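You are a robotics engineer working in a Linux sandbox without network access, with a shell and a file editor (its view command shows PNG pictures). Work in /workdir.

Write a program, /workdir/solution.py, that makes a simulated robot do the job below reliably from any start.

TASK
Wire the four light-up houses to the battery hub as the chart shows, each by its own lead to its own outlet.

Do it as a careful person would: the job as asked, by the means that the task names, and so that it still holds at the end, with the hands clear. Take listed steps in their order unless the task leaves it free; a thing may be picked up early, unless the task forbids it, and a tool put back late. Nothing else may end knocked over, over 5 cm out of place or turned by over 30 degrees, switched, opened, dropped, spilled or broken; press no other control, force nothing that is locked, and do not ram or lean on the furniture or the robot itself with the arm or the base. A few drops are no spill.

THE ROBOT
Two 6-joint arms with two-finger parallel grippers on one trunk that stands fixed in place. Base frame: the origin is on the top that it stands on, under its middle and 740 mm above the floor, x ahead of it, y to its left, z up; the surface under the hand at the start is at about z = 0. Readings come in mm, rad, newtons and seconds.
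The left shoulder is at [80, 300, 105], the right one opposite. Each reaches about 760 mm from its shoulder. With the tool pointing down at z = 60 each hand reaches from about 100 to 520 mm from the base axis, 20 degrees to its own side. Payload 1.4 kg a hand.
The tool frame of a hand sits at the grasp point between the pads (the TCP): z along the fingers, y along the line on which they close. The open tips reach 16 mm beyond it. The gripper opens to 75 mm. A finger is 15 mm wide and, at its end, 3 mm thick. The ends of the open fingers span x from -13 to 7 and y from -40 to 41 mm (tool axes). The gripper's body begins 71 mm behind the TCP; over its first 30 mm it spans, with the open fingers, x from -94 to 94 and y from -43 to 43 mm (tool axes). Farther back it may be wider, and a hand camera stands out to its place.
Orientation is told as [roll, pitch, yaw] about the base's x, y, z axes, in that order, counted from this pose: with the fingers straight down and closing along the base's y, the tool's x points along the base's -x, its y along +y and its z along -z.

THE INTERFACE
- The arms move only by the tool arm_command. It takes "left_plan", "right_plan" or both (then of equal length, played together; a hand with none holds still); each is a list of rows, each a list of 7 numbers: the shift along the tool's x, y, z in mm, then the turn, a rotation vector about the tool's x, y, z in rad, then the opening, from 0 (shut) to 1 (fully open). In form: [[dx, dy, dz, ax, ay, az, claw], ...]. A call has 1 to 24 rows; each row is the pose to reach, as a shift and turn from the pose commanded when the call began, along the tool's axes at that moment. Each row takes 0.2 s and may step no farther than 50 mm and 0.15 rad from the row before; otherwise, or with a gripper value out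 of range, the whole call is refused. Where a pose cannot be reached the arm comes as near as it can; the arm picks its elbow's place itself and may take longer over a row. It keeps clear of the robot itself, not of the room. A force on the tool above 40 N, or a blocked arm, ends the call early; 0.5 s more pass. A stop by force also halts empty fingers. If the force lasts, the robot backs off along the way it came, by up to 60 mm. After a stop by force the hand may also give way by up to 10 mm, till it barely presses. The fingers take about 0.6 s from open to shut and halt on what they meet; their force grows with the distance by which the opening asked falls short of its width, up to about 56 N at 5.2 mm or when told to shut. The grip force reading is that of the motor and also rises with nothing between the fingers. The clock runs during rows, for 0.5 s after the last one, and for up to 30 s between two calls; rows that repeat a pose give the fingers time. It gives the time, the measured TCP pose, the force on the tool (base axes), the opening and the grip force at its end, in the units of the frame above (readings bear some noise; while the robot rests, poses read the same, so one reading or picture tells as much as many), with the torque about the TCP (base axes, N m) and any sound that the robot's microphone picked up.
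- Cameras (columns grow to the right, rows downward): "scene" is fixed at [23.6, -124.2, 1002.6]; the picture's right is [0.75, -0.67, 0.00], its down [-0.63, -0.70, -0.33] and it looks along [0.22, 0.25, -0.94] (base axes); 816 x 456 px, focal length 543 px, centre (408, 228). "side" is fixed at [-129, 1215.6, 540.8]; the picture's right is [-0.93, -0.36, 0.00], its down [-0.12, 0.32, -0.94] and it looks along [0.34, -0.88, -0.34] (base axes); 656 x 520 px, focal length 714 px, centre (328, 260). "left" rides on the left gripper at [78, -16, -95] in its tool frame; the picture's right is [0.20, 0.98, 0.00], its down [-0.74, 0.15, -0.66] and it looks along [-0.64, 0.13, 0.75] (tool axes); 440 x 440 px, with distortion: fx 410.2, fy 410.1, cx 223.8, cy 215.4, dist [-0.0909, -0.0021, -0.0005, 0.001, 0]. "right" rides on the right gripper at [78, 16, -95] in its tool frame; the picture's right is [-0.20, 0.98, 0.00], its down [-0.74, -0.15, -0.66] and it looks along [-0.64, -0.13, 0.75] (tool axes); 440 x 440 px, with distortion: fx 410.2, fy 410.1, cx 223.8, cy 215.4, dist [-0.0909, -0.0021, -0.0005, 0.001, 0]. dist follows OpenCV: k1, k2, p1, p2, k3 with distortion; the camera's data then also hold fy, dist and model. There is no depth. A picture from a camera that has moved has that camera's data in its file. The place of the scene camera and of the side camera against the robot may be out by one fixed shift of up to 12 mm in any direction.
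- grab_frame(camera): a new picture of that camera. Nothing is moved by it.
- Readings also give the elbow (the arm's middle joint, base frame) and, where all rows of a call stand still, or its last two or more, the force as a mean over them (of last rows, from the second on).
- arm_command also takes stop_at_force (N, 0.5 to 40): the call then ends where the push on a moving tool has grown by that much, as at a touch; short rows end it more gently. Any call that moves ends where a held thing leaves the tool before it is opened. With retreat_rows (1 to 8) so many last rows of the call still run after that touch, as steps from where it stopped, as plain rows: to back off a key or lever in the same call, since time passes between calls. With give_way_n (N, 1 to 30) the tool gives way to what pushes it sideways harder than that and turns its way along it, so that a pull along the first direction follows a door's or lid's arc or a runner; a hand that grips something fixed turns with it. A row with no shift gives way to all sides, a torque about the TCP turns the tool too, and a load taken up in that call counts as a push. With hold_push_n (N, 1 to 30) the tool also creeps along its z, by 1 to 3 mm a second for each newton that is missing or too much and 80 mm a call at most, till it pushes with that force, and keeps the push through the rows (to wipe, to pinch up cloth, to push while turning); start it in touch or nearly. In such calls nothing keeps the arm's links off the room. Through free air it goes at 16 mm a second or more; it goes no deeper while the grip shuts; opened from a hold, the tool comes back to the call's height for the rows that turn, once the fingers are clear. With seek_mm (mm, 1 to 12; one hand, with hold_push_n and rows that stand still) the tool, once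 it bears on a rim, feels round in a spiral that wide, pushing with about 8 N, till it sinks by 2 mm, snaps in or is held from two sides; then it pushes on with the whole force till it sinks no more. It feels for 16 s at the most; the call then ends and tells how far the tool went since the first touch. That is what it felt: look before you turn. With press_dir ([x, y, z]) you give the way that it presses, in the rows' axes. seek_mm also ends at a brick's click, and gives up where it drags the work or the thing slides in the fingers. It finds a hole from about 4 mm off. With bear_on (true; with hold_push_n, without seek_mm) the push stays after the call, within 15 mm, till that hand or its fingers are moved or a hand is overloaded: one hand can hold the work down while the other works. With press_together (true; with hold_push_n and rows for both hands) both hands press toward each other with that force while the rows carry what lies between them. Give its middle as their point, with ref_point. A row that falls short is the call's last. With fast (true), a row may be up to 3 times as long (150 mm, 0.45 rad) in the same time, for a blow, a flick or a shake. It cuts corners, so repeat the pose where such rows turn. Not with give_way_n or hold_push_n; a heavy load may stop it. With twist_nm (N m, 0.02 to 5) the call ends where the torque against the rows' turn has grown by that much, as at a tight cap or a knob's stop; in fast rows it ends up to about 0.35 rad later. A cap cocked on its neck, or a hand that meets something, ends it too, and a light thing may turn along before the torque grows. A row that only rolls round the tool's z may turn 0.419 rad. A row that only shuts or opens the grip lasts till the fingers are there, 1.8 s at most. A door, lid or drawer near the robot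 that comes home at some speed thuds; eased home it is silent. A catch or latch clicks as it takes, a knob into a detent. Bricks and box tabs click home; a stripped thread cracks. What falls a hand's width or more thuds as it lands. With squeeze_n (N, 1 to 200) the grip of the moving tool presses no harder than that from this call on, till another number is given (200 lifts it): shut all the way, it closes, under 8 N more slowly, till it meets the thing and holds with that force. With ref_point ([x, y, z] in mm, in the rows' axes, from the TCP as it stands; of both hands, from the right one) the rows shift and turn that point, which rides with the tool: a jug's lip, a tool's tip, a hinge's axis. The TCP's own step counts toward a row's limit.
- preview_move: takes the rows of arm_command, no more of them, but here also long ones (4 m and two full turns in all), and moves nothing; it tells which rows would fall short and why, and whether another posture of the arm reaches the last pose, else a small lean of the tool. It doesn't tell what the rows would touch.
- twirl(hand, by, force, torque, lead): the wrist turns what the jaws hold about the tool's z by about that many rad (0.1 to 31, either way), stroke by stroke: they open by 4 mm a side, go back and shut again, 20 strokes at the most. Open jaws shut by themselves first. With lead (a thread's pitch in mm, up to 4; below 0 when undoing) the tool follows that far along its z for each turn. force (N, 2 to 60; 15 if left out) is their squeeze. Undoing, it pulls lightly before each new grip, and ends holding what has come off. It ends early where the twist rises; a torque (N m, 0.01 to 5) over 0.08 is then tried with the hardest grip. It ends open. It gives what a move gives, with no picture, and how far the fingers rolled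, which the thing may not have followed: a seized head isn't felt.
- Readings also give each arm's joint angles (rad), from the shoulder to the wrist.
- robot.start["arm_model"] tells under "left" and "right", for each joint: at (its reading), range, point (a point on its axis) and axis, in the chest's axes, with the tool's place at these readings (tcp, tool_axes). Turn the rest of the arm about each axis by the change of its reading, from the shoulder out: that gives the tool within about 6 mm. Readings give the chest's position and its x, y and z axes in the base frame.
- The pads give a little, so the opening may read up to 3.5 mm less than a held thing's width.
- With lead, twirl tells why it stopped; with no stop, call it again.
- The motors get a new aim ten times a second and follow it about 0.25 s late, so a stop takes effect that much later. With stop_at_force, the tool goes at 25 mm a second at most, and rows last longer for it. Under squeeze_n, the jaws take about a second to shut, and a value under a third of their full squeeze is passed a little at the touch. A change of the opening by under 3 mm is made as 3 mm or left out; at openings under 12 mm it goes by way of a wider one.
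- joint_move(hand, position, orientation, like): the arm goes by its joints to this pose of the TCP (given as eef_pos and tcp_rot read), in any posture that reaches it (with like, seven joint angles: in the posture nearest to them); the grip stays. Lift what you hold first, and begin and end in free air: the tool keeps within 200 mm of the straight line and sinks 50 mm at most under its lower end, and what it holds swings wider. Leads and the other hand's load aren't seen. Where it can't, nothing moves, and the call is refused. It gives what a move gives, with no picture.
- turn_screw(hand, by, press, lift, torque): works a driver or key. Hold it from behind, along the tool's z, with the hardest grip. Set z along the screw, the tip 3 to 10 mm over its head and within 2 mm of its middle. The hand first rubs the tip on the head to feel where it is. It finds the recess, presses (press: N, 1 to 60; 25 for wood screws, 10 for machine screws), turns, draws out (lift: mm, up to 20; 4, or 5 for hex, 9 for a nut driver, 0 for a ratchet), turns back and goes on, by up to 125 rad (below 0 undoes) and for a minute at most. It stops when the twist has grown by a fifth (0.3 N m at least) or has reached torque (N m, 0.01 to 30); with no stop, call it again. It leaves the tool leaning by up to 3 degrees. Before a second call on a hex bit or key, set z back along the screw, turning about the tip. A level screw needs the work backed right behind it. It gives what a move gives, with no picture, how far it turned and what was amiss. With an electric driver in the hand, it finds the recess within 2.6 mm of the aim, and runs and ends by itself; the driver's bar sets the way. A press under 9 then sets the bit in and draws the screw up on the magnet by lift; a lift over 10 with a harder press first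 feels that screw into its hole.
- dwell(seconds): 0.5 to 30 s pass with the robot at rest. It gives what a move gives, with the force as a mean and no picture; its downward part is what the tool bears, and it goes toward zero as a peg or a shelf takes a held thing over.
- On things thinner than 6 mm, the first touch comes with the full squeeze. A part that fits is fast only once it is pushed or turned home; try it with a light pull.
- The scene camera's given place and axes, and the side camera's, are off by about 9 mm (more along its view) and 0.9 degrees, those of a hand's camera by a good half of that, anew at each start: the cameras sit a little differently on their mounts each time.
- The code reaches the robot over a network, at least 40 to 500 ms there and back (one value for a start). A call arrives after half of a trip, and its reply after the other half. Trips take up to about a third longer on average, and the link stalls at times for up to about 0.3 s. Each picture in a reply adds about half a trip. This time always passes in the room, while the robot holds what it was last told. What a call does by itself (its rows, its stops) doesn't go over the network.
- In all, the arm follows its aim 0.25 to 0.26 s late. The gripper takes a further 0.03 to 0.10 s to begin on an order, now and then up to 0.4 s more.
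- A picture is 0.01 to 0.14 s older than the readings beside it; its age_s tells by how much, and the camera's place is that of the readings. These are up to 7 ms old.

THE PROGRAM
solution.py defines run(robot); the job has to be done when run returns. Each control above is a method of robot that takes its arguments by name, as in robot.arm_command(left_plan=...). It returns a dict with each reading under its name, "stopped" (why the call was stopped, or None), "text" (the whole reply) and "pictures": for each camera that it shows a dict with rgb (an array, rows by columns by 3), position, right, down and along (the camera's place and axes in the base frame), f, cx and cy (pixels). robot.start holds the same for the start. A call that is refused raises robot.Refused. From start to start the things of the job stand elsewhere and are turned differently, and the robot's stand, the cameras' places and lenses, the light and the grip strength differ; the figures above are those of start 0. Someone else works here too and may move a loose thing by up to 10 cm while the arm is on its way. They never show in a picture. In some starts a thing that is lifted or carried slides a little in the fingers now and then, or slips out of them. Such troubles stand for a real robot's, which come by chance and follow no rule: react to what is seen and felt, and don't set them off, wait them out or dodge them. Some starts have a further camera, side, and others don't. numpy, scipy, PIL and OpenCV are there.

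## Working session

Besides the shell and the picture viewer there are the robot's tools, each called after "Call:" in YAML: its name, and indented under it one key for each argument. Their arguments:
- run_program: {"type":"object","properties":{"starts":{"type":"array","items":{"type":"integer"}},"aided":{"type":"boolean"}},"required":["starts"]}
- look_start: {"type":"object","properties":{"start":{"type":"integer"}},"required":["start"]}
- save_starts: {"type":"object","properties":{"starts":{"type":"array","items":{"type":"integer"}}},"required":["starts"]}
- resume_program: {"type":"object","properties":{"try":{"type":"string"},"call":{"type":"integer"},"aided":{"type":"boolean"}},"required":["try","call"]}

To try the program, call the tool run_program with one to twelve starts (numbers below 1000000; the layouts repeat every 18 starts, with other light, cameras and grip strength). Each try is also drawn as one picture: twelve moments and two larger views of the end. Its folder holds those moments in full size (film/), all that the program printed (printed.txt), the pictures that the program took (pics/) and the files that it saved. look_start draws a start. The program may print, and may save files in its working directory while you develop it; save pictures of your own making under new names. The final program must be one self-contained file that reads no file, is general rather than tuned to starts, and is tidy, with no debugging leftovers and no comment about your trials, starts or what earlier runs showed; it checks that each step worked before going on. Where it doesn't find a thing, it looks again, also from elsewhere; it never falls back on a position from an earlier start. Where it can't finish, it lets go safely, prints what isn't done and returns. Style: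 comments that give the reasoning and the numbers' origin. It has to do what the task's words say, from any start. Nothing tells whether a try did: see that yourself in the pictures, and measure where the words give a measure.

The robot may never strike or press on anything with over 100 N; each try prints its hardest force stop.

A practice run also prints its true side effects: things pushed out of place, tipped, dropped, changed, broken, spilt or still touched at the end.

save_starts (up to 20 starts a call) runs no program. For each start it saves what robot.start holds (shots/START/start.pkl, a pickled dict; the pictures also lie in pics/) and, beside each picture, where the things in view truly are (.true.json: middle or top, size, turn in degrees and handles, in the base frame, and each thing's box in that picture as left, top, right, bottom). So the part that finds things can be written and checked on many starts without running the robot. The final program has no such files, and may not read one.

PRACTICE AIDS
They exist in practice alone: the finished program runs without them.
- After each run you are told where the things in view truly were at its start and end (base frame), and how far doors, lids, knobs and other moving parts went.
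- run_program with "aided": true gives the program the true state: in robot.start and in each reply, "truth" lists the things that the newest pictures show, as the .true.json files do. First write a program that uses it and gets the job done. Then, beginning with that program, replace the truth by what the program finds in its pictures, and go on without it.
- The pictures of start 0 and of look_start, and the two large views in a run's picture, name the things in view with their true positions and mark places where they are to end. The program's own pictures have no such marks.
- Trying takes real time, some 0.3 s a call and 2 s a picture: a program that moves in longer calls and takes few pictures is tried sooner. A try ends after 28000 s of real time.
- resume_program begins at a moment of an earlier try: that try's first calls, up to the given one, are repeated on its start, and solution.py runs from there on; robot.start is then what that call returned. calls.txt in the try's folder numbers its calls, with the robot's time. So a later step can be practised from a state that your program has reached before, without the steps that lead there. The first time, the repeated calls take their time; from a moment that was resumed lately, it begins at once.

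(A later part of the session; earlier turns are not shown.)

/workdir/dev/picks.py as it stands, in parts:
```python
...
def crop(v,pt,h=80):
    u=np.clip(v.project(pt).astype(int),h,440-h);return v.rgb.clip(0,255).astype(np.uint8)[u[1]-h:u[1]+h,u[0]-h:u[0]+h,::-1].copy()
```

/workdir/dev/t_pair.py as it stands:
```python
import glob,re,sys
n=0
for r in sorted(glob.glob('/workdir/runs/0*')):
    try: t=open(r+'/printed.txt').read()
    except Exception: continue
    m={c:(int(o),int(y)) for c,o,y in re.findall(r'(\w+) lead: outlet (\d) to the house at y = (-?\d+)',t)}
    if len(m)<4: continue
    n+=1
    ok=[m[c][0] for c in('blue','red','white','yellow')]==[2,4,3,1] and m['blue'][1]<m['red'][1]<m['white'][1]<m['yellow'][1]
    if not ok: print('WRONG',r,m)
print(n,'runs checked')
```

Call:
run_program:
  starts: [116,117,118,119,120,121,122,123,124,125,126,127]

```text
start 116: the program ran to its end; ended at 1152 s after 685 calls; force stops 0; side effects: none; picture: runs/041_start116/film.png
truly, at the start (base frame, mm): yellow lead middle [161.0, -213.0, 2.0]; yellow plug middle [200.0, -71.0, 8.0], turned -117.0 degrees; yellow plug middle [234.0, -103.0, 8.0], turned -96.0 degrees; white lead middle [268.0, 216.0, 4.0]; white plug middle [265.0, 67.0, 8.0], turned 43.0 degrees; white plug middle [308.0, 93.0, 8.0], turned -78.0 degrees; red lead middle [336.0, -217.0, 2.0]; red plug middle [327.0, -70.0, 8.0], turned -89.0 degrees; red plug middle [369.0, -89.0, 8.0], turned -105.0 degrees; blue lead middle [289.0, 257.0, 3.0]; blue plug middle [189.0, 146.0, 8.0], turned 41.0 degrees; blue plug middle [237.0, 139.0, 8.0], turned -96.0 degrees; tall turned pedestal middle [405.0, -355.0, 36.0], turned 0.0 degrees; lamp post middle [490.0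, -348.0, 41.0], turned 0.0 degrees; short turned pedestal middle [330.0, -365.0, 26.0], turned 0.0 degrees; gold deer middle [410.0, -442.0, 28.0], turned -95.0 degrees
truly, at the end (base frame, mm): yellow lead middle [311.0, 229.0, 11.0]; yellow plug middle [411.0, 400.0, 32.0], turned 37.0 degrees; yellow plug middle [411.0, 60.0, 32.0], turned 69.0 degrees; white lead middle [316.0, 112.0, 10.0]; white plug middle [411.0, -20.0, 32.0], turned -154.0 degrees; white plug middle [411.0, 300.0, 32.0], turned -91.0 degrees; red lead middle [310.0, 76.0, 13.0]; red plug middle [411.0, 200.0, 32.0], turned 34.0 degrees; red plug middle [411.0, -60.0, 32.0], turned -72.0 degrees; blue lead middle [322.0, -35.0, 10.0]; blue plug middle [411.0, -210.0, 32.0], turned 124.0 degrees; blue plug middle [411.0, 20.0, 32.0], turned -138.0 degrees; checked village house middle [250.0, -532.0, 53.0], turned -91.0 degrees; gingham village house middle [322.0, -532.0, 53.0], turned -94.0 degrees; snow roof middle [252.0, -395.0, 24.0], turned -87.0 degrees; short turned pedestal middle [330.0, -442.0, 26.0], turned 0.0 degrees
blue lead: outlet 2 to the house at y = -208
red lead: outlet 4 to the house at y = 200
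white lead: outlet 3 to the house at y = 300
yellow lead: outlet 1 to the house at y = 400
setback: the blue plug is no longer where it was
setback: the red lead lies over its own plug
setback: the yellow plug is no longer where it was
setback: the yellow plug is no longer where it was
all eight plugs are home

start 117: the program ran to its end; ended at 1167 s after 766 calls; force stops 0; side effects: none; picture: runs/041_start117/film.png
truly, at the start (base frame, mm): yellow lead middle [255.0, -240.0, 2.0]; yellow plug middle [245.0, -93.0, 8.0], turned -98.0 degrees; yellow plug middle [288.0, -112.0, 8.0], turned -76.0 degrees; white lead middle [367.0, 199.0, 2.0]; white plug middle [349.0, 53.0, 8.0], turned -102.0 degrees; white plug middle [392.0, 70.0, 8.0], turned -86.0 degrees; red lead middle [332.0, -154.0, 2.0]; red plug middle [260.0, -28.0, 8.0], turned -74.0 degrees; red plug middle [306.0, -24.0, 8.0], turned -73.0 degrees; blue lead middle [262.0, 245.0, 2.0]; blue plug middle [174.0, 127.0, 8.0], turned -121.0 degrees; blue plug middle [220.0, 120.0, 8.0], turned -124.0 degrees; tall turned pedestal middle [405.0, -355.0, 36.0], turned 0.0 degrees; lamp post middle [490.0, -348.0, 41.0], turned 0.0 degrees; short turned pedestal middle [330.0, -365.0, 26.0], turned 0.0 degrees; gold deer middle [410.0, -442.0, 28.0], turned -95.0 degrees
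truly, at the end (base frame, mm): yellow lead middle [323.0, 230.0, 22.0]; yellow plug middle [411.0, 60.0, 32.0], turned 18.0 degrees; yellow plug middle [411.0, 400.0, 32.0], turned 65.0 degrees; white lead middle [351.0, 171.0, 13.0]; white plug middle [411.0, 300.0, 32.0], turned -154.0 degrees; white plug middle [411.0, -20.0, 32.0], turned 90.0 degrees; red lead middle [292.0, 55.0, 9.0]; red plug middle [411.0, 200.0, 32.0], turned 60.0 degrees; red plug middle [411.0, -60.0, 32.0], turned -78.0 degrees; blue lead middle [313.0, -102.0, 11.0]; blue plug middle [411.0, 20.0, 32.0], turned -106.0 degrees; blue plug middle [411.0, -210.0, 32.0], turned 119.0 degrees; checked village house middle [250.0, -532.0, 53.0], turned -91.0 degrees; gingham village house middle [322.0, -532.0, 53.0], turned -94.0 degrees; snow roof middle [252.0, -395.0, 24.0], turned -87.0 degrees; short turned pedestal middle [330.0, -442.0, 26.0], turned 0.0 degrees
blue lead: outlet 2 to the house at y = -214
red lead: outlet 4 to the house at y = 195
white lead: outlet 3 to the house at y = 296
yellow lead: outlet 1 to the house at y = 397
setback: the yellow plug is no longer where it was
setback: the yellow lead lies over its own plug
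setback: the yellow lead lies over its own plug
setback: the blue plug needs another grip
setback: the blue plug needs another grip
all eight plugs are home

start 118: the program ran to its end; ended at 1236 s after 832 calls; force stops 0; side effects: none; picture: runs/041_start118/film.png
truly, at the start (base frame, mm): yellow lead middle [261.0, -269.0, 6.0]; yellow plug middle [245.0, -133.0, 8.0], turned -55.0 degrees; yellow plug middle [291.0, -137.0, 8.0], turned -85.0 degrees; white lead middle [238.0, 194.0, 4.0]; white plug middle [243.0, 49.0, 8.0], turned -80.0 degrees; white plug middle [283.0, 73.0, 8.0], turned -80.0 degrees; red lead middle [375.0, -136.0, 2.0]; red plug middle [339.0, -1.0, 8.0], turned -70.0 degrees; red plug middle [386.0, 0.0, 8.0], turned -66.0 degrees; blue lead middle [285.0, 323.0, 2.0]; blue plug middle [217.0, 192.0, 8.0], turned -111.0 degrees; blue plug middle [264.0, 193.0, 8.0], turned 73.0 degrees; tall turned pedestal middle [405.0, -355.0, 36.0], turned 0.0 degrees; lamp post middle [490.0, -348.0, 41.0], turned 0.0 degrees; short turned pedestal middle [330.0, -365.0, 26.0], turned 0.0 degrees; gold deer middle [410.0, -442.0, 28.0], turned -95.0 degrees
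truly, at the end (base frame, mm): yellow lead middle [307.0, 230.0, 11.0]; yellow plug middle [411.0, 400.0, 32.0], turned 44.0 degrees; yellow plug middle [411.0, 60.0, 32.0], turned -65.0 degrees; white lead middle [344.0, 124.0, 19.0]; white plug middle [411.0, 300.0, 32.0], turned -90.0 degrees; white plug middle [411.0, -20.0, 32.0], turned -140.0 degrees; red lead middle [329.0, 67.0, 16.0]; red plug middle [411.0, 200.0, 32.0], turned -90.0 degrees; red plug middle [411.0, -60.0, 32.0], turned -87.0 degrees; blue lead middle [342.0, -31.0, 20.0]; blue plug middle [411.0, 20.0, 32.0], turned -114.0 degrees; blue plug middle [411.0, -210.0, 31.0], turned 89.0 degrees; checked village house middle [250.0, -532.0, 53.0], turned -91.0 degrees; gingham village house middle [322.0, -532.0, 53.0], turned -94.0 degrees; short turned pedestal middle [330.0, -442.0, 26.0], turned 0.0 degrees; snow roof middle [252.0, -395.0, 24.0], turned -87.0 degrees
blue lead: outlet 2 to the house at y = -212
red lead: outlet 4 to the house at y = 198
white lead: outlet 3 to the house at y = 299
yellow lead: outlet 1 to the house at y = 400
setback: the blue plug is no longer where it was
setback: the white lead lies over its own plug
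setback: the fingers do not get down by the white lead
setback: the red plug is no longer where it was
setback: the yellow lead lies over its own plug
setback: the yellow plug is no longer where it was
setback: the blue plug needs another grip
all eight plugs are home

start 119: the program ran to its end; ended at 980 s after 651 calls; force stops 0; side effects: none; picture: runs/041_start119/film.png
truly, at the start (base frame, mm): yellow lead middle [172.0, -168.0, 2.0]; yellow plug middle [206.0, -25.0, 8.0], turned -115.0 degrees; yellow plug middle [241.0, -56.0, 8.0], turned -94.0 degrees; white lead middle [331.0, 233.0, 2.0]; white plug middle [253.0, 115.0, 8.0], turned -125.0 degrees; white plug middle [298.0, 102.0, 8.0], turned -132.0 degrees; red lead middle [393.0, -182.0, 2.0]; red plug middle [342.0, -43.0, 8.0], turned -73.0 degrees; red plug middle [389.0, -51.0, 8.0], turned -89.0 degrees; blue lead middle [357.0, 312.0, 3.0]; blue plug middle [318.0, 180.0, 8.0], turned 100.0 degrees; blue plug middle [365.0, 176.0, 8.0], turned 106.0 degrees; tall turned pedestal middle [405.0, -306.0, 36.0], turned 0.0 degrees; short turned pedestal middle [330.0, -315.0, 26.0], turned 0.0 degrees; lamp post middle [490.0, -298.0, 41.0], turned 0.0 degrees; gold deer middle [410.0, -392.0, 28.0], turned -95.0 degrees
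truly, at the end (base frame, mm): yellow lead middle [306.0, 279.0, 12.0]; yellow plug middle [411.0, 450.0, 32.0], turned -30.0 degrees; yellow plug middle [411.0, 110.0, 32.0], turned -61.0 degrees; white lead middle [326.0, 191.0, 12.0]; white plug middle [411.0, 30.0, 32.0], turned -110.0 degrees; white plug middle [411.0, 350.0, 32.0], turned -86.0 degrees; red lead middle [299.0, 133.0, 14.0]; red plug middle [411.0, 250.0, 32.0], turned 65.0 degrees; red plug middle [411.0, -10.0, 32.0], turned -70.0 degrees; blue lead middle [299.0, -15.0, 11.0]; blue plug middle [411.0, -160.0, 32.0], turned 99.0 degrees; blue plug middle [411.0, 70.0, 32.0], turned -164.0 degrees; checked village house middle [250.0, -482.0, 53.0], turned -91.0 degrees; gingham village house middle [322.0, -482.0, 53.0], turned -94.0 degrees; short turned pedestal middle [330.0, -392.0, 26.0], turned 0.0 degrees; snow roof middle [252.0, -345.0, 24.0], turned -87.0 degrees
blue lead: outlet 2 to the house at y = -160
red lead: outlet 4 to the house at y = 251
white lead: outlet 3 to the house at y = 352
yellow lead: outlet 1 to the house at y = 453
setback: the yellow plug is no longer where it was
setback: the blue plug is no longer where it was
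setback: the blue lead lies over its own plug
all eight plugs are home

start 120: the program ran to its end; ended at 1261 s after 741 calls; force stops 0; side effects: none; picture: runs/041_start120/film.png
truly, at the start (base frame, mm): yellow lead middle [228.0, -152.0, 2.0]; yellow plug middle [243.0, -5.0, 8.0], turned -108.0 degrees; yellow plug middle [282.0, -32.0, 8.0], turned -86.0 degrees; white lead middle [356.0, 332.0, 2.0]; white plug middle [320.0, 189.0, 8.0], turned -109.0 degrees; white plug middle [366.0, 200.0, 8.0], turned -93.0 degrees; red lead middle [322.0, -105.0, 2.0]; red plug middle [340.0, 41.0, 8.0], turned -100.0 degrees; red plug middle [378.0, 14.0, 8.0], turned -116.0 degrees; blue lead middle [235.0, 281.0, 2.0]; blue plug middle [155.0, 158.0, 8.0], turned -118.0 degrees; blue plug middle [201.0, 154.0, 8.0], turned -121.0 degrees; tall turned pedestal middle [405.0, -355.0, 36.0], turned 0.0 degrees; lamp post middle [490.0, -348.0, 41.0], turned 0.0 degrees; short turned pedestal middle [330.0, -365.0, 26.0], turned 0.0 degrees; gold deer middle [410.0, -442.0, 28.0], turned -95.0 degrees
truly, at the end (base frame, mm): yellow lead middle [329.0, 197.0, 19.0]; yellow plug middle [411.0, 399.0, 32.0], turned -32.0 degrees; yellow plug middle [411.0, 60.0, 32.0], turned -9.0 degrees; white lead middle [302.0, 141.0, 11.0]; white plug middle [411.0, -20.0, 32.0], turned -125.0 degrees; white plug middle [411.0, 300.0, 32.0], turned 118.0 degrees; red lead middle [311.0, 39.0, 13.0]; red plug middle [411.0, 200.0, 32.0], turned 60.0 degrees; red plug middle [411.0, -60.0, 32.0], turned -65.0 degrees; blue lead middle [333.0, -39.0, 20.0]; blue plug middle [411.0, 20.0, 32.0], turned -176.0 degrees; blue plug middle [411.0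, -210.0, 32.0], turned 117.0 degrees; checked village house middle [250.0, -532.0, 53.0], turned -91.0 degrees; gingham village house middle [322.0, -532.0, 53.0], turned -94.0 degrees; snow roof middle [252.0, -395.0, 24.0], turned -87.0 degrees; short turned pedestal middle [330.0, -442.0, 26.0], turned 0.0 degrees
blue lead: outlet 2 to the house at y = -212
red lead: outlet 4 to the house at y = 199
white lead: outlet 3 to the house at y = 299
yellow lead: outlet 1 to the house at y = 402
setback: the blue plug is no longer where it was
setback: the blue plug needs another grip
all eight plugs are home

start 121: the program ran to its end; ended at 765 s after 509 calls; force stops 0; side effects: none; picture: runs/041_start121/film.png
truly, at the start (base frame, mm): yellow lead middle [190.0, -245.0, 5.0]; yellow plug middle [198.0, -94.0, 8.0], turned -98.0 degrees; yellow plug middle [209.0, -127.0, 8.0], turned -10.0 degrees; white lead middle [328.0, 181.0, 3.0]; white plug middle [252.0, 62.0, 8.0], turned -127.0 degrees; white plug middle [297.0, 49.0, 8.0], turned -125.0 degrees; red lead middle [236.0, -187.0, 3.0]; red plug middle [290.0, -57.0, 8.0], turned -145.0 degrees; red plug middle [327.0, -86.0, 8.0], turned 119.0 degrees; blue lead middle [304.0, 272.0, 2.0]; blue plug middle [204.0, 164.0, 8.0], turned -127.0 degrees; blue plug middle [249.0, 152.0, 8.0], turned -131.0 degrees; tall turned pedestal middle [405.0, -355.0, 36.0], turned 0.0 degrees; lamp post middle [490.0, -348.0, 41.0], turned 0.0 degrees; short turned pedestal middle [330.0, -365.0, 26.0], turned 0.0 degrees; gold deer middle [410.0, -442.0, 28.0], turned -95.0 degrees
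truly, at the end (base frame, mm): yellow lead middle [369.0, 236.0, 13.0]; yellow plug middle [411.0, 400.0, 32.0], turned -143.0 degrees; yellow plug middle [411.0, 60.0, 32.0], turned -91.0 degrees; white lead middle [359.0, 157.0, 14.0]; white plug middle [411.0, -20.0, 32.0], turned -86.0 degrees; white plug middle [411.0, 300.0, 31.0], turned -169.0 degrees; red lead middle [296.0, 55.0, 14.0]; red plug middle [411.0, 200.0, 32.0], turned 66.0 degrees; red plug middle [411.0, -60.0, 32.0], turned -5.0 degrees; blue lead middle [304.0, -97.0, 12.0]; blue plug middle [411.0, 20.0, 32.0], turned -131.0 degrees; blue plug middle [411.0, -210.0, 32.0], turned 138.0 degrees; checked village house middle [250.0, -532.0, 53.0], turned -91.0 degrees; gingham village house middle [322.0, -532.0, 53.0], turned -94.0 degrees; snow roof middle [252.0, -395.0, 24.0], turned -87.0 degrees; short turned pedestal middle [330.0, -442.0, 26.0], turned 0.0 degrees
blue lead: outlet 2 to the house at y = -213
red lead: outlet 4 to the house at y = 198
white lead: outlet 3 to the house at y = 299
yellow lead: outlet 1 to the house at y = 400
setback: the yellow plug is no longer where it was
setback: the yellow plug is no longer where it was
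all eight plugs are home

start 122: the program ran to its end; ended at 1554 s after 871 calls; force stops 0; side effects: none; picture: runs/041_start122/film.png
truly, at the start (base frame, mm): yellow lead middle [181.0, 209.0, 2.0]; yellow plug middle [234.0, 347.0, 8.0], turned -123.0 degrees; yellow plug middle [265.0, 311.0, 8.0], turned -101.0 degrees; white lead middle [374.0, 521.0, 2.0]; white plug middle [317.0, 394.0, 8.0], turned -120.0 degrees; white plug middle [363.0, 386.0, 8.0], turned -126.0 degrees; red lead middle [285.0, 66.0, 2.0]; red plug middle [313.0, 211.0, 8.0], turned -104.0 degrees; red plug middle [349.0, 182.0, 8.0], turned -120.0 degrees; blue lead middle [150.0, 563.0, 2.0]; blue plug middle [190.0, 421.0, 8.0], turned -69.0 degrees; blue plug middle [224.0, 454.0, 8.0], turned -72.0 degrees; gingham village house middle [322.0, -232.0, 53.0], turned -94.0 degrees; street board middle [463.0, -400.0, 16.0], turned -90.0 degrees; checked village house middle [250.0, -232.0, 53.0], turned -91.0 degrees; gold deer middle [410.0, -142.0, 28.0], turned -95.0 degrees
truly, at the end (base frame, mm): yellow lead middle [308.0, 533.0, 11.0]; yellow plug middle [411.0, 700.0, 32.0], turned 52.0 degrees; yellow plug middle [411.0, 360.0, 32.0], turned 46.0 degrees; white lead middle [343.0, 441.0, 15.0]; white plug middle [411.0, 600.0, 32.0], turned -124.0 degrees; white plug middle [411.0, 280.0, 32.0], turned -103.0 degrees; red lead middle [303.0, 337.0, 14.0]; red plug middle [411.0, 500.0, 32.0], turned 71.0 degrees; red plug middle [411.0, 240.0, 32.0], turned 1.0 degrees; blue lead middle [310.0, 209.0, 13.0]; blue plug middle [411.0, 320.0, 32.0], turned -144.0 degrees; blue plug middle [411.0, 90.0, 32.0], turned -142.0 degrees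; green brush tree middle [250.0, -450.0, 43.0], turned -90.0 degrees; green brush tree middle [325.0, -448.0, 43.0], turned -90.0 degrees; picket fence middle [325.0, -518.0, 19.0], turned -93.0 degrees; checked village house middle [250.0, -232.0, 53.0], turned -91.0 degrees
blue lead: outlet 2 to the house at y = 78
red lead: outlet 4 to the house at y = 491
white lead: outlet 3 to the house at y = 591
yellow lead: outlet 1 to the house at y = 691
setback: the white plug is no longer where it was
setback: the yellow plug is no longer where it was
setback: the blue plug is no longer where it was
setback: the red plug is no longer where it was
setback: the red lead lies over its own plug
setback: the red lead lies over its own plug
setback: the red lead lies over its own plug
setback: the fingers do not get down by the red lead
setback: the blue plug is no longer where it was
setback: the red lead lies over its own plug
setback: the red lead lies over its own plug
setback: the red lead lies over its own plug
all eight plugs are home

start 123: the program ran to its end; ended at 1211 s after 674 calls; force stops 0; side effects: none; picture: runs/041_start123/film.png
truly, at the start (base frame, mm): yellow lead middle [165.0, -121.0, 2.0]; yellow plug middle [194.0, 24.0, 8.0], turned -113.0 degrees; yellow plug middle [230.0, -6.0, 8.0], turned -92.0 degrees; white lead middle [324.0, 324.0, 4.0]; white plug middle [322.0, 172.0, 8.0], turned 8.0 degrees; white plug middle [376.0, 204.0, 8.0], turned -36.0 degrees; red lead middle [287.0, -198.0, 2.0]; red plug middle [363.0, -71.0, 8.0], turned -123.0 degrees; red plug middle [387.0, -111.0, 8.0], turned -140.0 degrees; blue lead middle [277.0, 240.0, 3.0]; blue plug middle [247.0, 95.0, 8.0], turned -151.0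 degrees; blue plug middle [292.0, 110.0, 8.0], turned -161.0 degrees; tall turned pedestal middle [405.0, -355.0, 36.0], turned 0.0 degrees; lamp post middle [490.0, -348.0, 41.0], turned 0.0 degrees; short turned pedestal middle [330.0, -365.0, 26.0], turned 0.0 degrees; gold deer middle [410.0, -442.0, 28.0], turned -95.0 degrees
truly, at the end (base frame, mm): yellow lead middle [312.0, 232.0, 18.0]; yellow plug middle [411.0, 400.0, 32.0], turned 33.0 degrees; yellow plug middle [411.0, 60.0, 32.0], turned -21.0 degrees; white lead middle [338.0, 108.0, 30.0]; white plug middle [411.0, -20.0, 32.0], turned 168.0 degrees; white plug middle [411.0, 300.0, 32.0], turned -90.0 degrees; red lead middle [332.0, 51.0, 27.0]; red plug middle [411.0, -60.0, 32.0], turned -32.0 degrees; red plug middle [411.0, 200.0, 32.0], turned 64.0 degrees; blue lead middle [349.0, -63.0, 37.0]; blue plug middle [411.0, 20.0, 32.0], turned -111.0 degrees; blue plug middle [411.0, -209.0, 31.0], turned 140.0 degrees; checked village house middle [250.0, -532.0, 53.0], turned -91.0 degrees; gingham village house middle [322.0, -532.0, 53.0], turned -94.0 degrees; snow roof middle [252.0, -395.0, 24.0], turned -87.0 degrees; short turned pedestal middle [330.0, -442.0, 26.0], turned 0.0 degrees
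blue lead: outlet 2 to the house at y = -205
red lead: outlet 4 to the house at y = 205
white lead: outlet 3 to the house at y = 305
yellow lead: outlet 1 to the house at y = 406
setback: the yellow plug needs another grip
setback: the yellow lead lies over its own plug
setback: the yellow lead lies over its own plug
setback: no clear way for the left hand
all eight plugs are home

start 124: the program ran to its end; ended at 1437 s after 750 calls; force stops 0; side effects: none; picture: runs/041_start124/film.png
truly, at the start (base frame, mm): yellow lead middle [290.0, -161.0, 3.0]; yellow plug middle [185.0, -57.0, 8.0], turned -122.0 degrees; yellow plug middle [230.0, -43.0, 8.0], turned -122.0 degrees; white lead middle [302.0, 275.0, 2.0]; white plug middle [316.0, 126.0, 8.0], turned -54.0 degrees; white plug middle [345.0, 163.0, 8.0], turned -63.0 degrees; red lead middle [287.0, -201.0, 4.0]; red plug middle [321.0, -59.0, 8.0], turned -104.0 degrees; red plug middle [358.0, -89.0, 8.0], turned -121.0 degrees; blue lead middle [229.0, 335.0, 2.0]; blue plug middle [213.0, 189.0, 8.0], turned -91.0 degrees; blue plug middle [256.0, 206.0, 8.0], turned -94.0 degrees; tall turned pedestal middle [405.0, -355.0, 36.0], turned 0.0 degrees; lamp post middle [490.0, -348.0, 41.0], turned 0.0 degrees; short turned pedestal middle [330.0, -365.0, 26.0], turned 0.0 degrees; gold deer middle [410.0, -442.0, 28.0], turned -95.0 degrees
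truly, at the end (base frame, mm): yellow lead middle [334.0, 200.0, 17.0]; yellow plug middle [411.0, 399.0, 32.0], turned 25.0 degrees; yellow plug middle [411.0, 60.0, 32.0], turned -71.0 degrees; white lead middle [326.0, 121.0, 28.0]; white plug middle [411.0, -20.0, 32.0], turned 177.0 degrees; white plug middle [411.0, 300.0, 32.0], turned -91.0 degrees; red lead middle [329.0, 64.0, 21.0]; red plug middle [411.0, 200.0, 32.0], turned 53.0 degrees; red plug middle [411.0, -60.0, 32.0], turned 90.0 degrees; blue lead middle [361.0, -67.0, 36.0]; blue plug middle [411.0, 20.0, 32.0], turned -90.0 degrees; blue plug middle [411.0, -210.0, 32.0], turned 91.0 degrees; checked village house middle [250.0, -532.0, 53.0], turned -91.0 degrees; gingham village house middle [322.0, -532.0, 53.0], turned -94.0 degrees; snow roof middle [252.0, -395.0, 24.0], turned -87.0 degrees; short turned pedestal middle [330.0, -442.0, 26.0], turned 0.0 degrees
blue lead: outlet 2 to the house at y = -209
red lead: outlet 4 to the house at y = 201
white lead: outlet 3 to the house at y = 302
yellow lead: outlet 1 to the house at y = 403
setback: the white plug is no longer where it was
setback: the blue plug needs another grip
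setback: the red plug is no longer where it was
setback: the blue plug is no longer where it was
setback: the blue plug is no longer where it was
setback: a pose is out of reach
setback: the blue plug is not held well: the fingers are 19.7 mm apart
setback: the fingers missed the blue cord
setback: the blue plug is no longer where it was
all eight plugs are home

start 125: the program ran to its end; ended at 866 s after 552 calls; force stops 0; side effects: none; picture: runs/041_start125/film.png
truly, at the start (base frame, mm): yellow lead middle [274.0, -184.0, 2.0]; yellow plug middle [203.0, -54.0, 8.0], turned 37.0 degrees; yellow plug middle [250.0, -54.0, 8.0], turned 52.0 degrees; white lead middle [340.0, 306.0, 2.0]; white plug middle [314.0, 161.0, 8.0], turned -106.0 degrees; white plug middle [358.0, 175.0, 8.0], turned -89.0 degrees; red lead middle [248.0, -226.0, 4.0]; red plug middle [308.0, -94.0, 8.0], turned -126.0 degrees; red plug middle [342.0, -129.0, 8.0], turned -139.0 degrees; blue lead middle [266.0, 190.0, 2.0]; blue plug middle [241.0, 49.0, 8.0], turned -110.0 degrees; blue plug middle [287.0, 56.0, 8.0], turned -114.0 degrees; tall turned pedestal middle [405.0, -355.0, 36.0], turned 0.0 degrees; lamp post middle [490.0, -348.0, 41.0], turned 0.0 degrees; short turned pedestal middle [330.0, -365.0, 26.0], turned 0.0 degrees; gold deer middle [410.0, -442.0, 28.0], turned -95.0 degrees
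truly, at the end (base frame, mm): yellow lead middle [312.0, 223.0, 10.0]; yellow plug middle [411.0, 400.0, 32.0], turned -5.0 degrees; yellow plug middle [411.0, 60.0, 32.0], turned -16.0 degrees; white lead middle [304.0, 143.0, 11.0]; white plug middle [411.0, -20.0, 32.0], turned 117.0 degrees; white plug middle [411.0, 300.0, 32.0], turned 95.0 degrees; red lead middle [291.0, 66.0, 11.0]; red plug middle [411.0, 200.0, 32.0], turned 60.0 degrees; red plug middle [411.0, -60.0, 32.0], turned -22.0 degrees; blue lead middle [316.0, -94.0, 11.0]; blue plug middle [411.0, 20.0, 32.0], turned -108.0 degrees; blue plug middle [411.0, -210.0, 32.0], turned 121.0 degrees; checked village house middle [250.0, -532.0, 53.0], turned -91.0 degrees; gingham village house middle [322.0, -532.0, 53.0], turned -94.0 degrees; snow roof middle [252.0, -395.0, 24.0], turned -87.0 degrees; short turned pedestal middle [330.0, -442.0, 26.0], turned 0.0 degrees
blue lead: outlet 2 to the house at y = -208
red lead: outlet 4 to the house at y = 202
white lead: outlet 3 to the house at y = 302
yellow lead: outlet 1 to the house at y = 403
setback: the red plug is no longer where it was
setback: the red lead lies over its own plug
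setback: the blue plug is no longer where it was
all eight plugs are home

start 126: the program ran to its end; ended at 1245 s after 849 calls; force stops 0; side effects: none; picture: runs/041_start126/film.png
truly, at the start (base frame, mm): yellow lead middle [343.0, -20.0, 4.0]; yellow plug middle [265.0, 111.0, 8.0], turned 140.0 degrees; yellow plug middle [318.0, 104.0, 8.0], turned -110.0 degrees; white lead middle [290.0, 341.0, 2.0]; white plug middle [333.0, 200.0, 8.0], turned -78.0 degrees; white plug middle [366.0, 233.0, 8.0], turned -62.0 degrees; red lead middle [363.0, -56.0, 3.0]; red plug middle [356.0, 86.0, 8.0], turned -89.0 degrees; red plug middle [398.0, 75.0, 8.0], turned 49.0 degrees; blue lead middle [162.0, 408.0, 2.0]; blue plug middle [210.0, 269.0, 8.0], turned -66.0 degrees; blue plug middle [242.0, 303.0, 8.0], turned -69.0 degrees; tall turned pedestal middle [405.0, -255.0, 36.0], turned 0.0 degrees; gold deer middle [410.0, -342.0, 28.0], turned -95.0 degrees; short turned pedestal middle [330.0, -265.0, 26.0], turned 0.0 degrees; short turned pedestal middle [330.0, -342.0, 26.0], turned 0.0 degrees
truly, at the end (base frame, mm): yellow lead middle [355.0, 313.0, 19.0]; yellow plug middle [411.0, 160.0, 32.0], turned -9.0 degrees; yellow plug middle [411.0, 500.0, 32.0], turned 93.0 degrees; white lead middle [349.0, 241.0, 11.0]; white plug middle [411.0, 400.0, 32.0], turned -143.0 degrees; white plug middle [411.0, 80.0, 32.0], turned -89.0 degrees; red lead middle [348.0, 190.0, 15.0]; red plug middle [411.0, 40.0, 32.0], turned -90.0 degrees; red plug middle [411.0, 300.0, 32.0], turned -90.0 degrees; blue lead middle [292.0, -7.0, 8.0]; blue plug middle [411.0, -110.0, 32.0], turned 90.0 degrees; blue plug middle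 [411.0, 120.0, 32.0], turned -154.0 degrees; checked village house middle [250.0, -432.0, 53.0], turned -91.0 degrees; gingham village house middle [322.0, -432.0, 53.0], turned -94.0 degrees; short turned pedestal middle [330.0, -342.0, 26.0], turned 0.0 degrees; snow roof middle [252.0, -295.0, 24.0], turned -87.0 degrees
blue lead: outlet 2 to the house at y = -108
red lead: outlet 4 to the house at y = 304
white lead: outlet 3 to the house at y = 405
yellow lead: outlet 1 to the house at y = 506
setback: the blue plug needs another grip
setback: the red plug is no longer where it was
setback: the red plug needs another grip
setback: the blue plug did not find its house
setback: the red lead lies over its own plug
setback: the red plug is no longer where it was
setback: the red plug needs another grip
setback: the red plug needs another grip
setback: the fingers do not get down by the red lead
setback: the red plug needs another grip
setback: the yellow plug is no longer where it was
all eight plugs are home

start 127: the program ran to its end; ended at 1310 s after 890 calls; force stops 0; side effects: none; picture: runs/041_start127/film.png
truly, at the start (base frame, mm): yellow lead middle [330.0, -153.0, 3.0]; yellow plug middle [220.0, -53.0, 8.0], turned -140.0 degrees; yellow plug middle [265.0, -42.0, 8.0], turned -96.0 degrees; white lead middle [382.0, 233.0, 2.0]; white plug middle [316.0, 113.0, 8.0], turned -127.0 degrees; white plug middle [360.0, 99.0, 8.0], turned -140.0 degrees; red lead middle [363.0, -141.0, 4.0]; red plug middle [357.0, 6.0, 8.0], turned -167.0 degrees; red plug middle [396.0, -14.0, 8.0], turned -171.0 degrees; blue lead middle [212.0, 220.0, 2.0]; blue plug middle [153.0, 85.0, 8.0], turned -108.0 degrees; blue plug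 middle [200.0, 89.0, 8.0], turned -111.0 degrees; tall turned pedestal middle [405.0, -355.0, 36.0], turned 0.0 degrees; lamp post middle [490.0, -348.0, 41.0], turned 0.0 degrees; short turned pedestal middle [330.0, -365.0, 26.0], turned 0.0 degrees; gold deer middle [410.0, -442.0, 28.0], turned -95.0 degrees
truly, at the end (base frame, mm): yellow lead middle [317.0, 208.0, 21.0]; yellow plug middle [411.0, 400.0, 32.0], turned 1.0 degrees; yellow plug middle [411.0, 61.0, 32.0], turned -89.0 degrees; white lead middle [357.0, 166.0, 11.0]; white plug middle [411.0, 300.0, 32.0], turned -120.0 degrees; white plug middle [411.0, -20.0, 32.0], turned -95.0 degrees; red lead middle [323.0, 58.0, 16.0]; red plug middle [411.0, -60.0, 32.0], turned 90.0 degrees; red plug middle [411.0, 200.0, 32.0], turned 74.0 degrees; blue lead middle [286.0, -83.0, 11.0]; blue plug middle [411.0, -210.0, 32.0], turned 119.0 degrees; blue plug middle [411.0, 20.0, 32.0], turned -103.0 degrees; checked village house middle [250.0, -532.0, 53.0], turned -91.0 degrees; gingham village house middle [322.0, -532.0, 53.0], turned -94.0 degrees; snow roof middle [252.0, -395.0, 24.0], turned -87.0 degrees; short turned pedestal middle [330.0, -442.0, 26.0], turned 0.0 degrees
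blue lead: outlet 2 to the house at y = -202
red lead: outlet 4 to the house at y = 209
white lead: outlet 3 to the house at y = 310
yellow lead: outlet 1 to the house at y = 411
setback: the blue plug is not home in outlet 2
setback: the blue plug is not home in outlet 2
setback: the blue plug is not home in outlet 2
setback: the red plug is no longer where it was
setback: the red plug is no longer where it was
setback: the red plug is no longer where it was
setback: the red plug is no longer where it was
setback: a cord holds the left hand back
setback: another cord hangs on the red plug
setback: a cord holds the left hand back
all eight plugs are home
```

```bash
cd /workdir && md5sum solution.py && cp solution.py old/solution_041_final.py && ls runs/041_start127 runs/041_start127/film && python3 dev/t_pair.py | tail -15
```

```text
1b3ee487cd6e1279161dc721531f191c  solution.py
runs/041_start127:
calls.txt
film
film.png
pics
printed.txt
solution.py

runs/041_start127/film:
00_0s.png
01_45s.png
02_107s.png
03_157s.png
04_219s.png
05_304s.png
06_472s.png
07_650s.png
08_844s.png
09_990s.png
10_1158s.png
11_1310s.png
WRONG /workdir/runs/038_start82 {'blue': (2, -213), 'red': (4, 401), 'white': (3, 198), 'yellow': (1, 300)}
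129 runs checked
```

View /workdir/runs/041_start127/film.png

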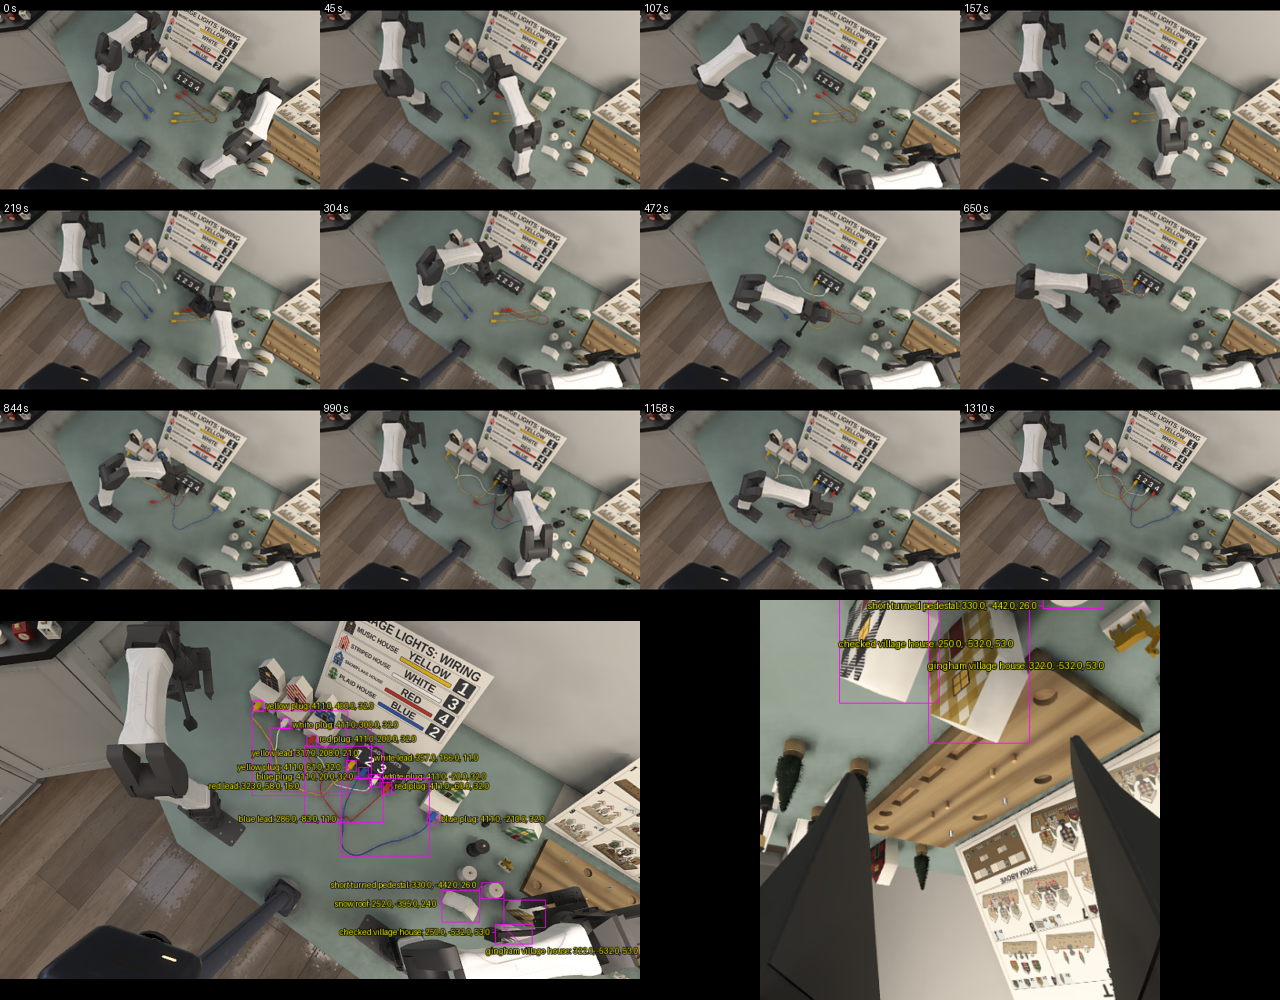

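```bash
cd /workdir && python3 - <<'E'
import glob
from PIL import Image, ImageDraw
ims=[]
for s in range(116,128):
    f=sorted(glob.glob(f'runs/041_start{s}/film/*.png'))[-1]
    im=Image.open(f).convert('RGB'); w,h=im.size
    im=im.crop((int(w*.2),0,int(w*.85),int(h*.85))).resize((530,388))
    ImageDraw.Draw(im).text((4,4),str(s),fill=(255,255,0)); ims.append(im)
out=Image.new('RGB',(530*3,388*4))
for k,im in enumerate(ims): out.paste(im,(530*(k%3),388*(k//3)))
out.save('dev/t.png')
E
head -5 runs/041_start127/calls.txt; grep -il "thud\|slip\|left the\|leaves" runs/041_start*/calls.txt; cat runs/041_start*/calls.txt | sed -E 's/^[0-9 .:]+//' | sed -E 's/[0-9.-]+/N/g' | cut -c1-110 | sort | uniq -c | sort -rn | head -20; cat dev/stats.py
```

```text
1 2.4 s arm_command
2 4.5 s arm_command
3 7.2 s arm_command
4 8.7 s arm_command
5 8.9 s grab_frame
   5627 s arm_command
   3143 s grab_frame
import sys,glob,re,collections
runs=[r for a in sys.argv[1:] for r in sorted(glob.glob(f'/workdir/runs/{a}_*'))]
tot=collections.Counter()
for r in runs:
    L=open(r+'/log.txt').read().splitlines()
    ch=[l for l in L if 'CHOOSE' in l]
    sb=[re.sub(r'red|blue|white|yellow|left|right|outlet \d|its house|[\d.]+','_',l.split('SETBACK')[1])[:60] for l in L if 'SETBACK' in l]
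    c=collections.Counter(sb);tot+=collections.Counter({k:min(v,5) for k,v in c.items()})
    print(r.split('/')[-1],'t',L[-1].split()[0],'picks',len(ch),'relay',sum(' None ' in l for l in ch),'cord',sum('CHOOSE cord' in l for l in ch),'setbacks',len(sb),'taken',sum('spot taken' in l for l in L),'missed',sum('NOTE missed' in l for l in L),'hang',sum('NOTE hanging' in l for l in L),open(r+'/printed.txt').read().strip().splitlines()[-1][:40])
for k,v in tot.most_common(): print(v,k)
```

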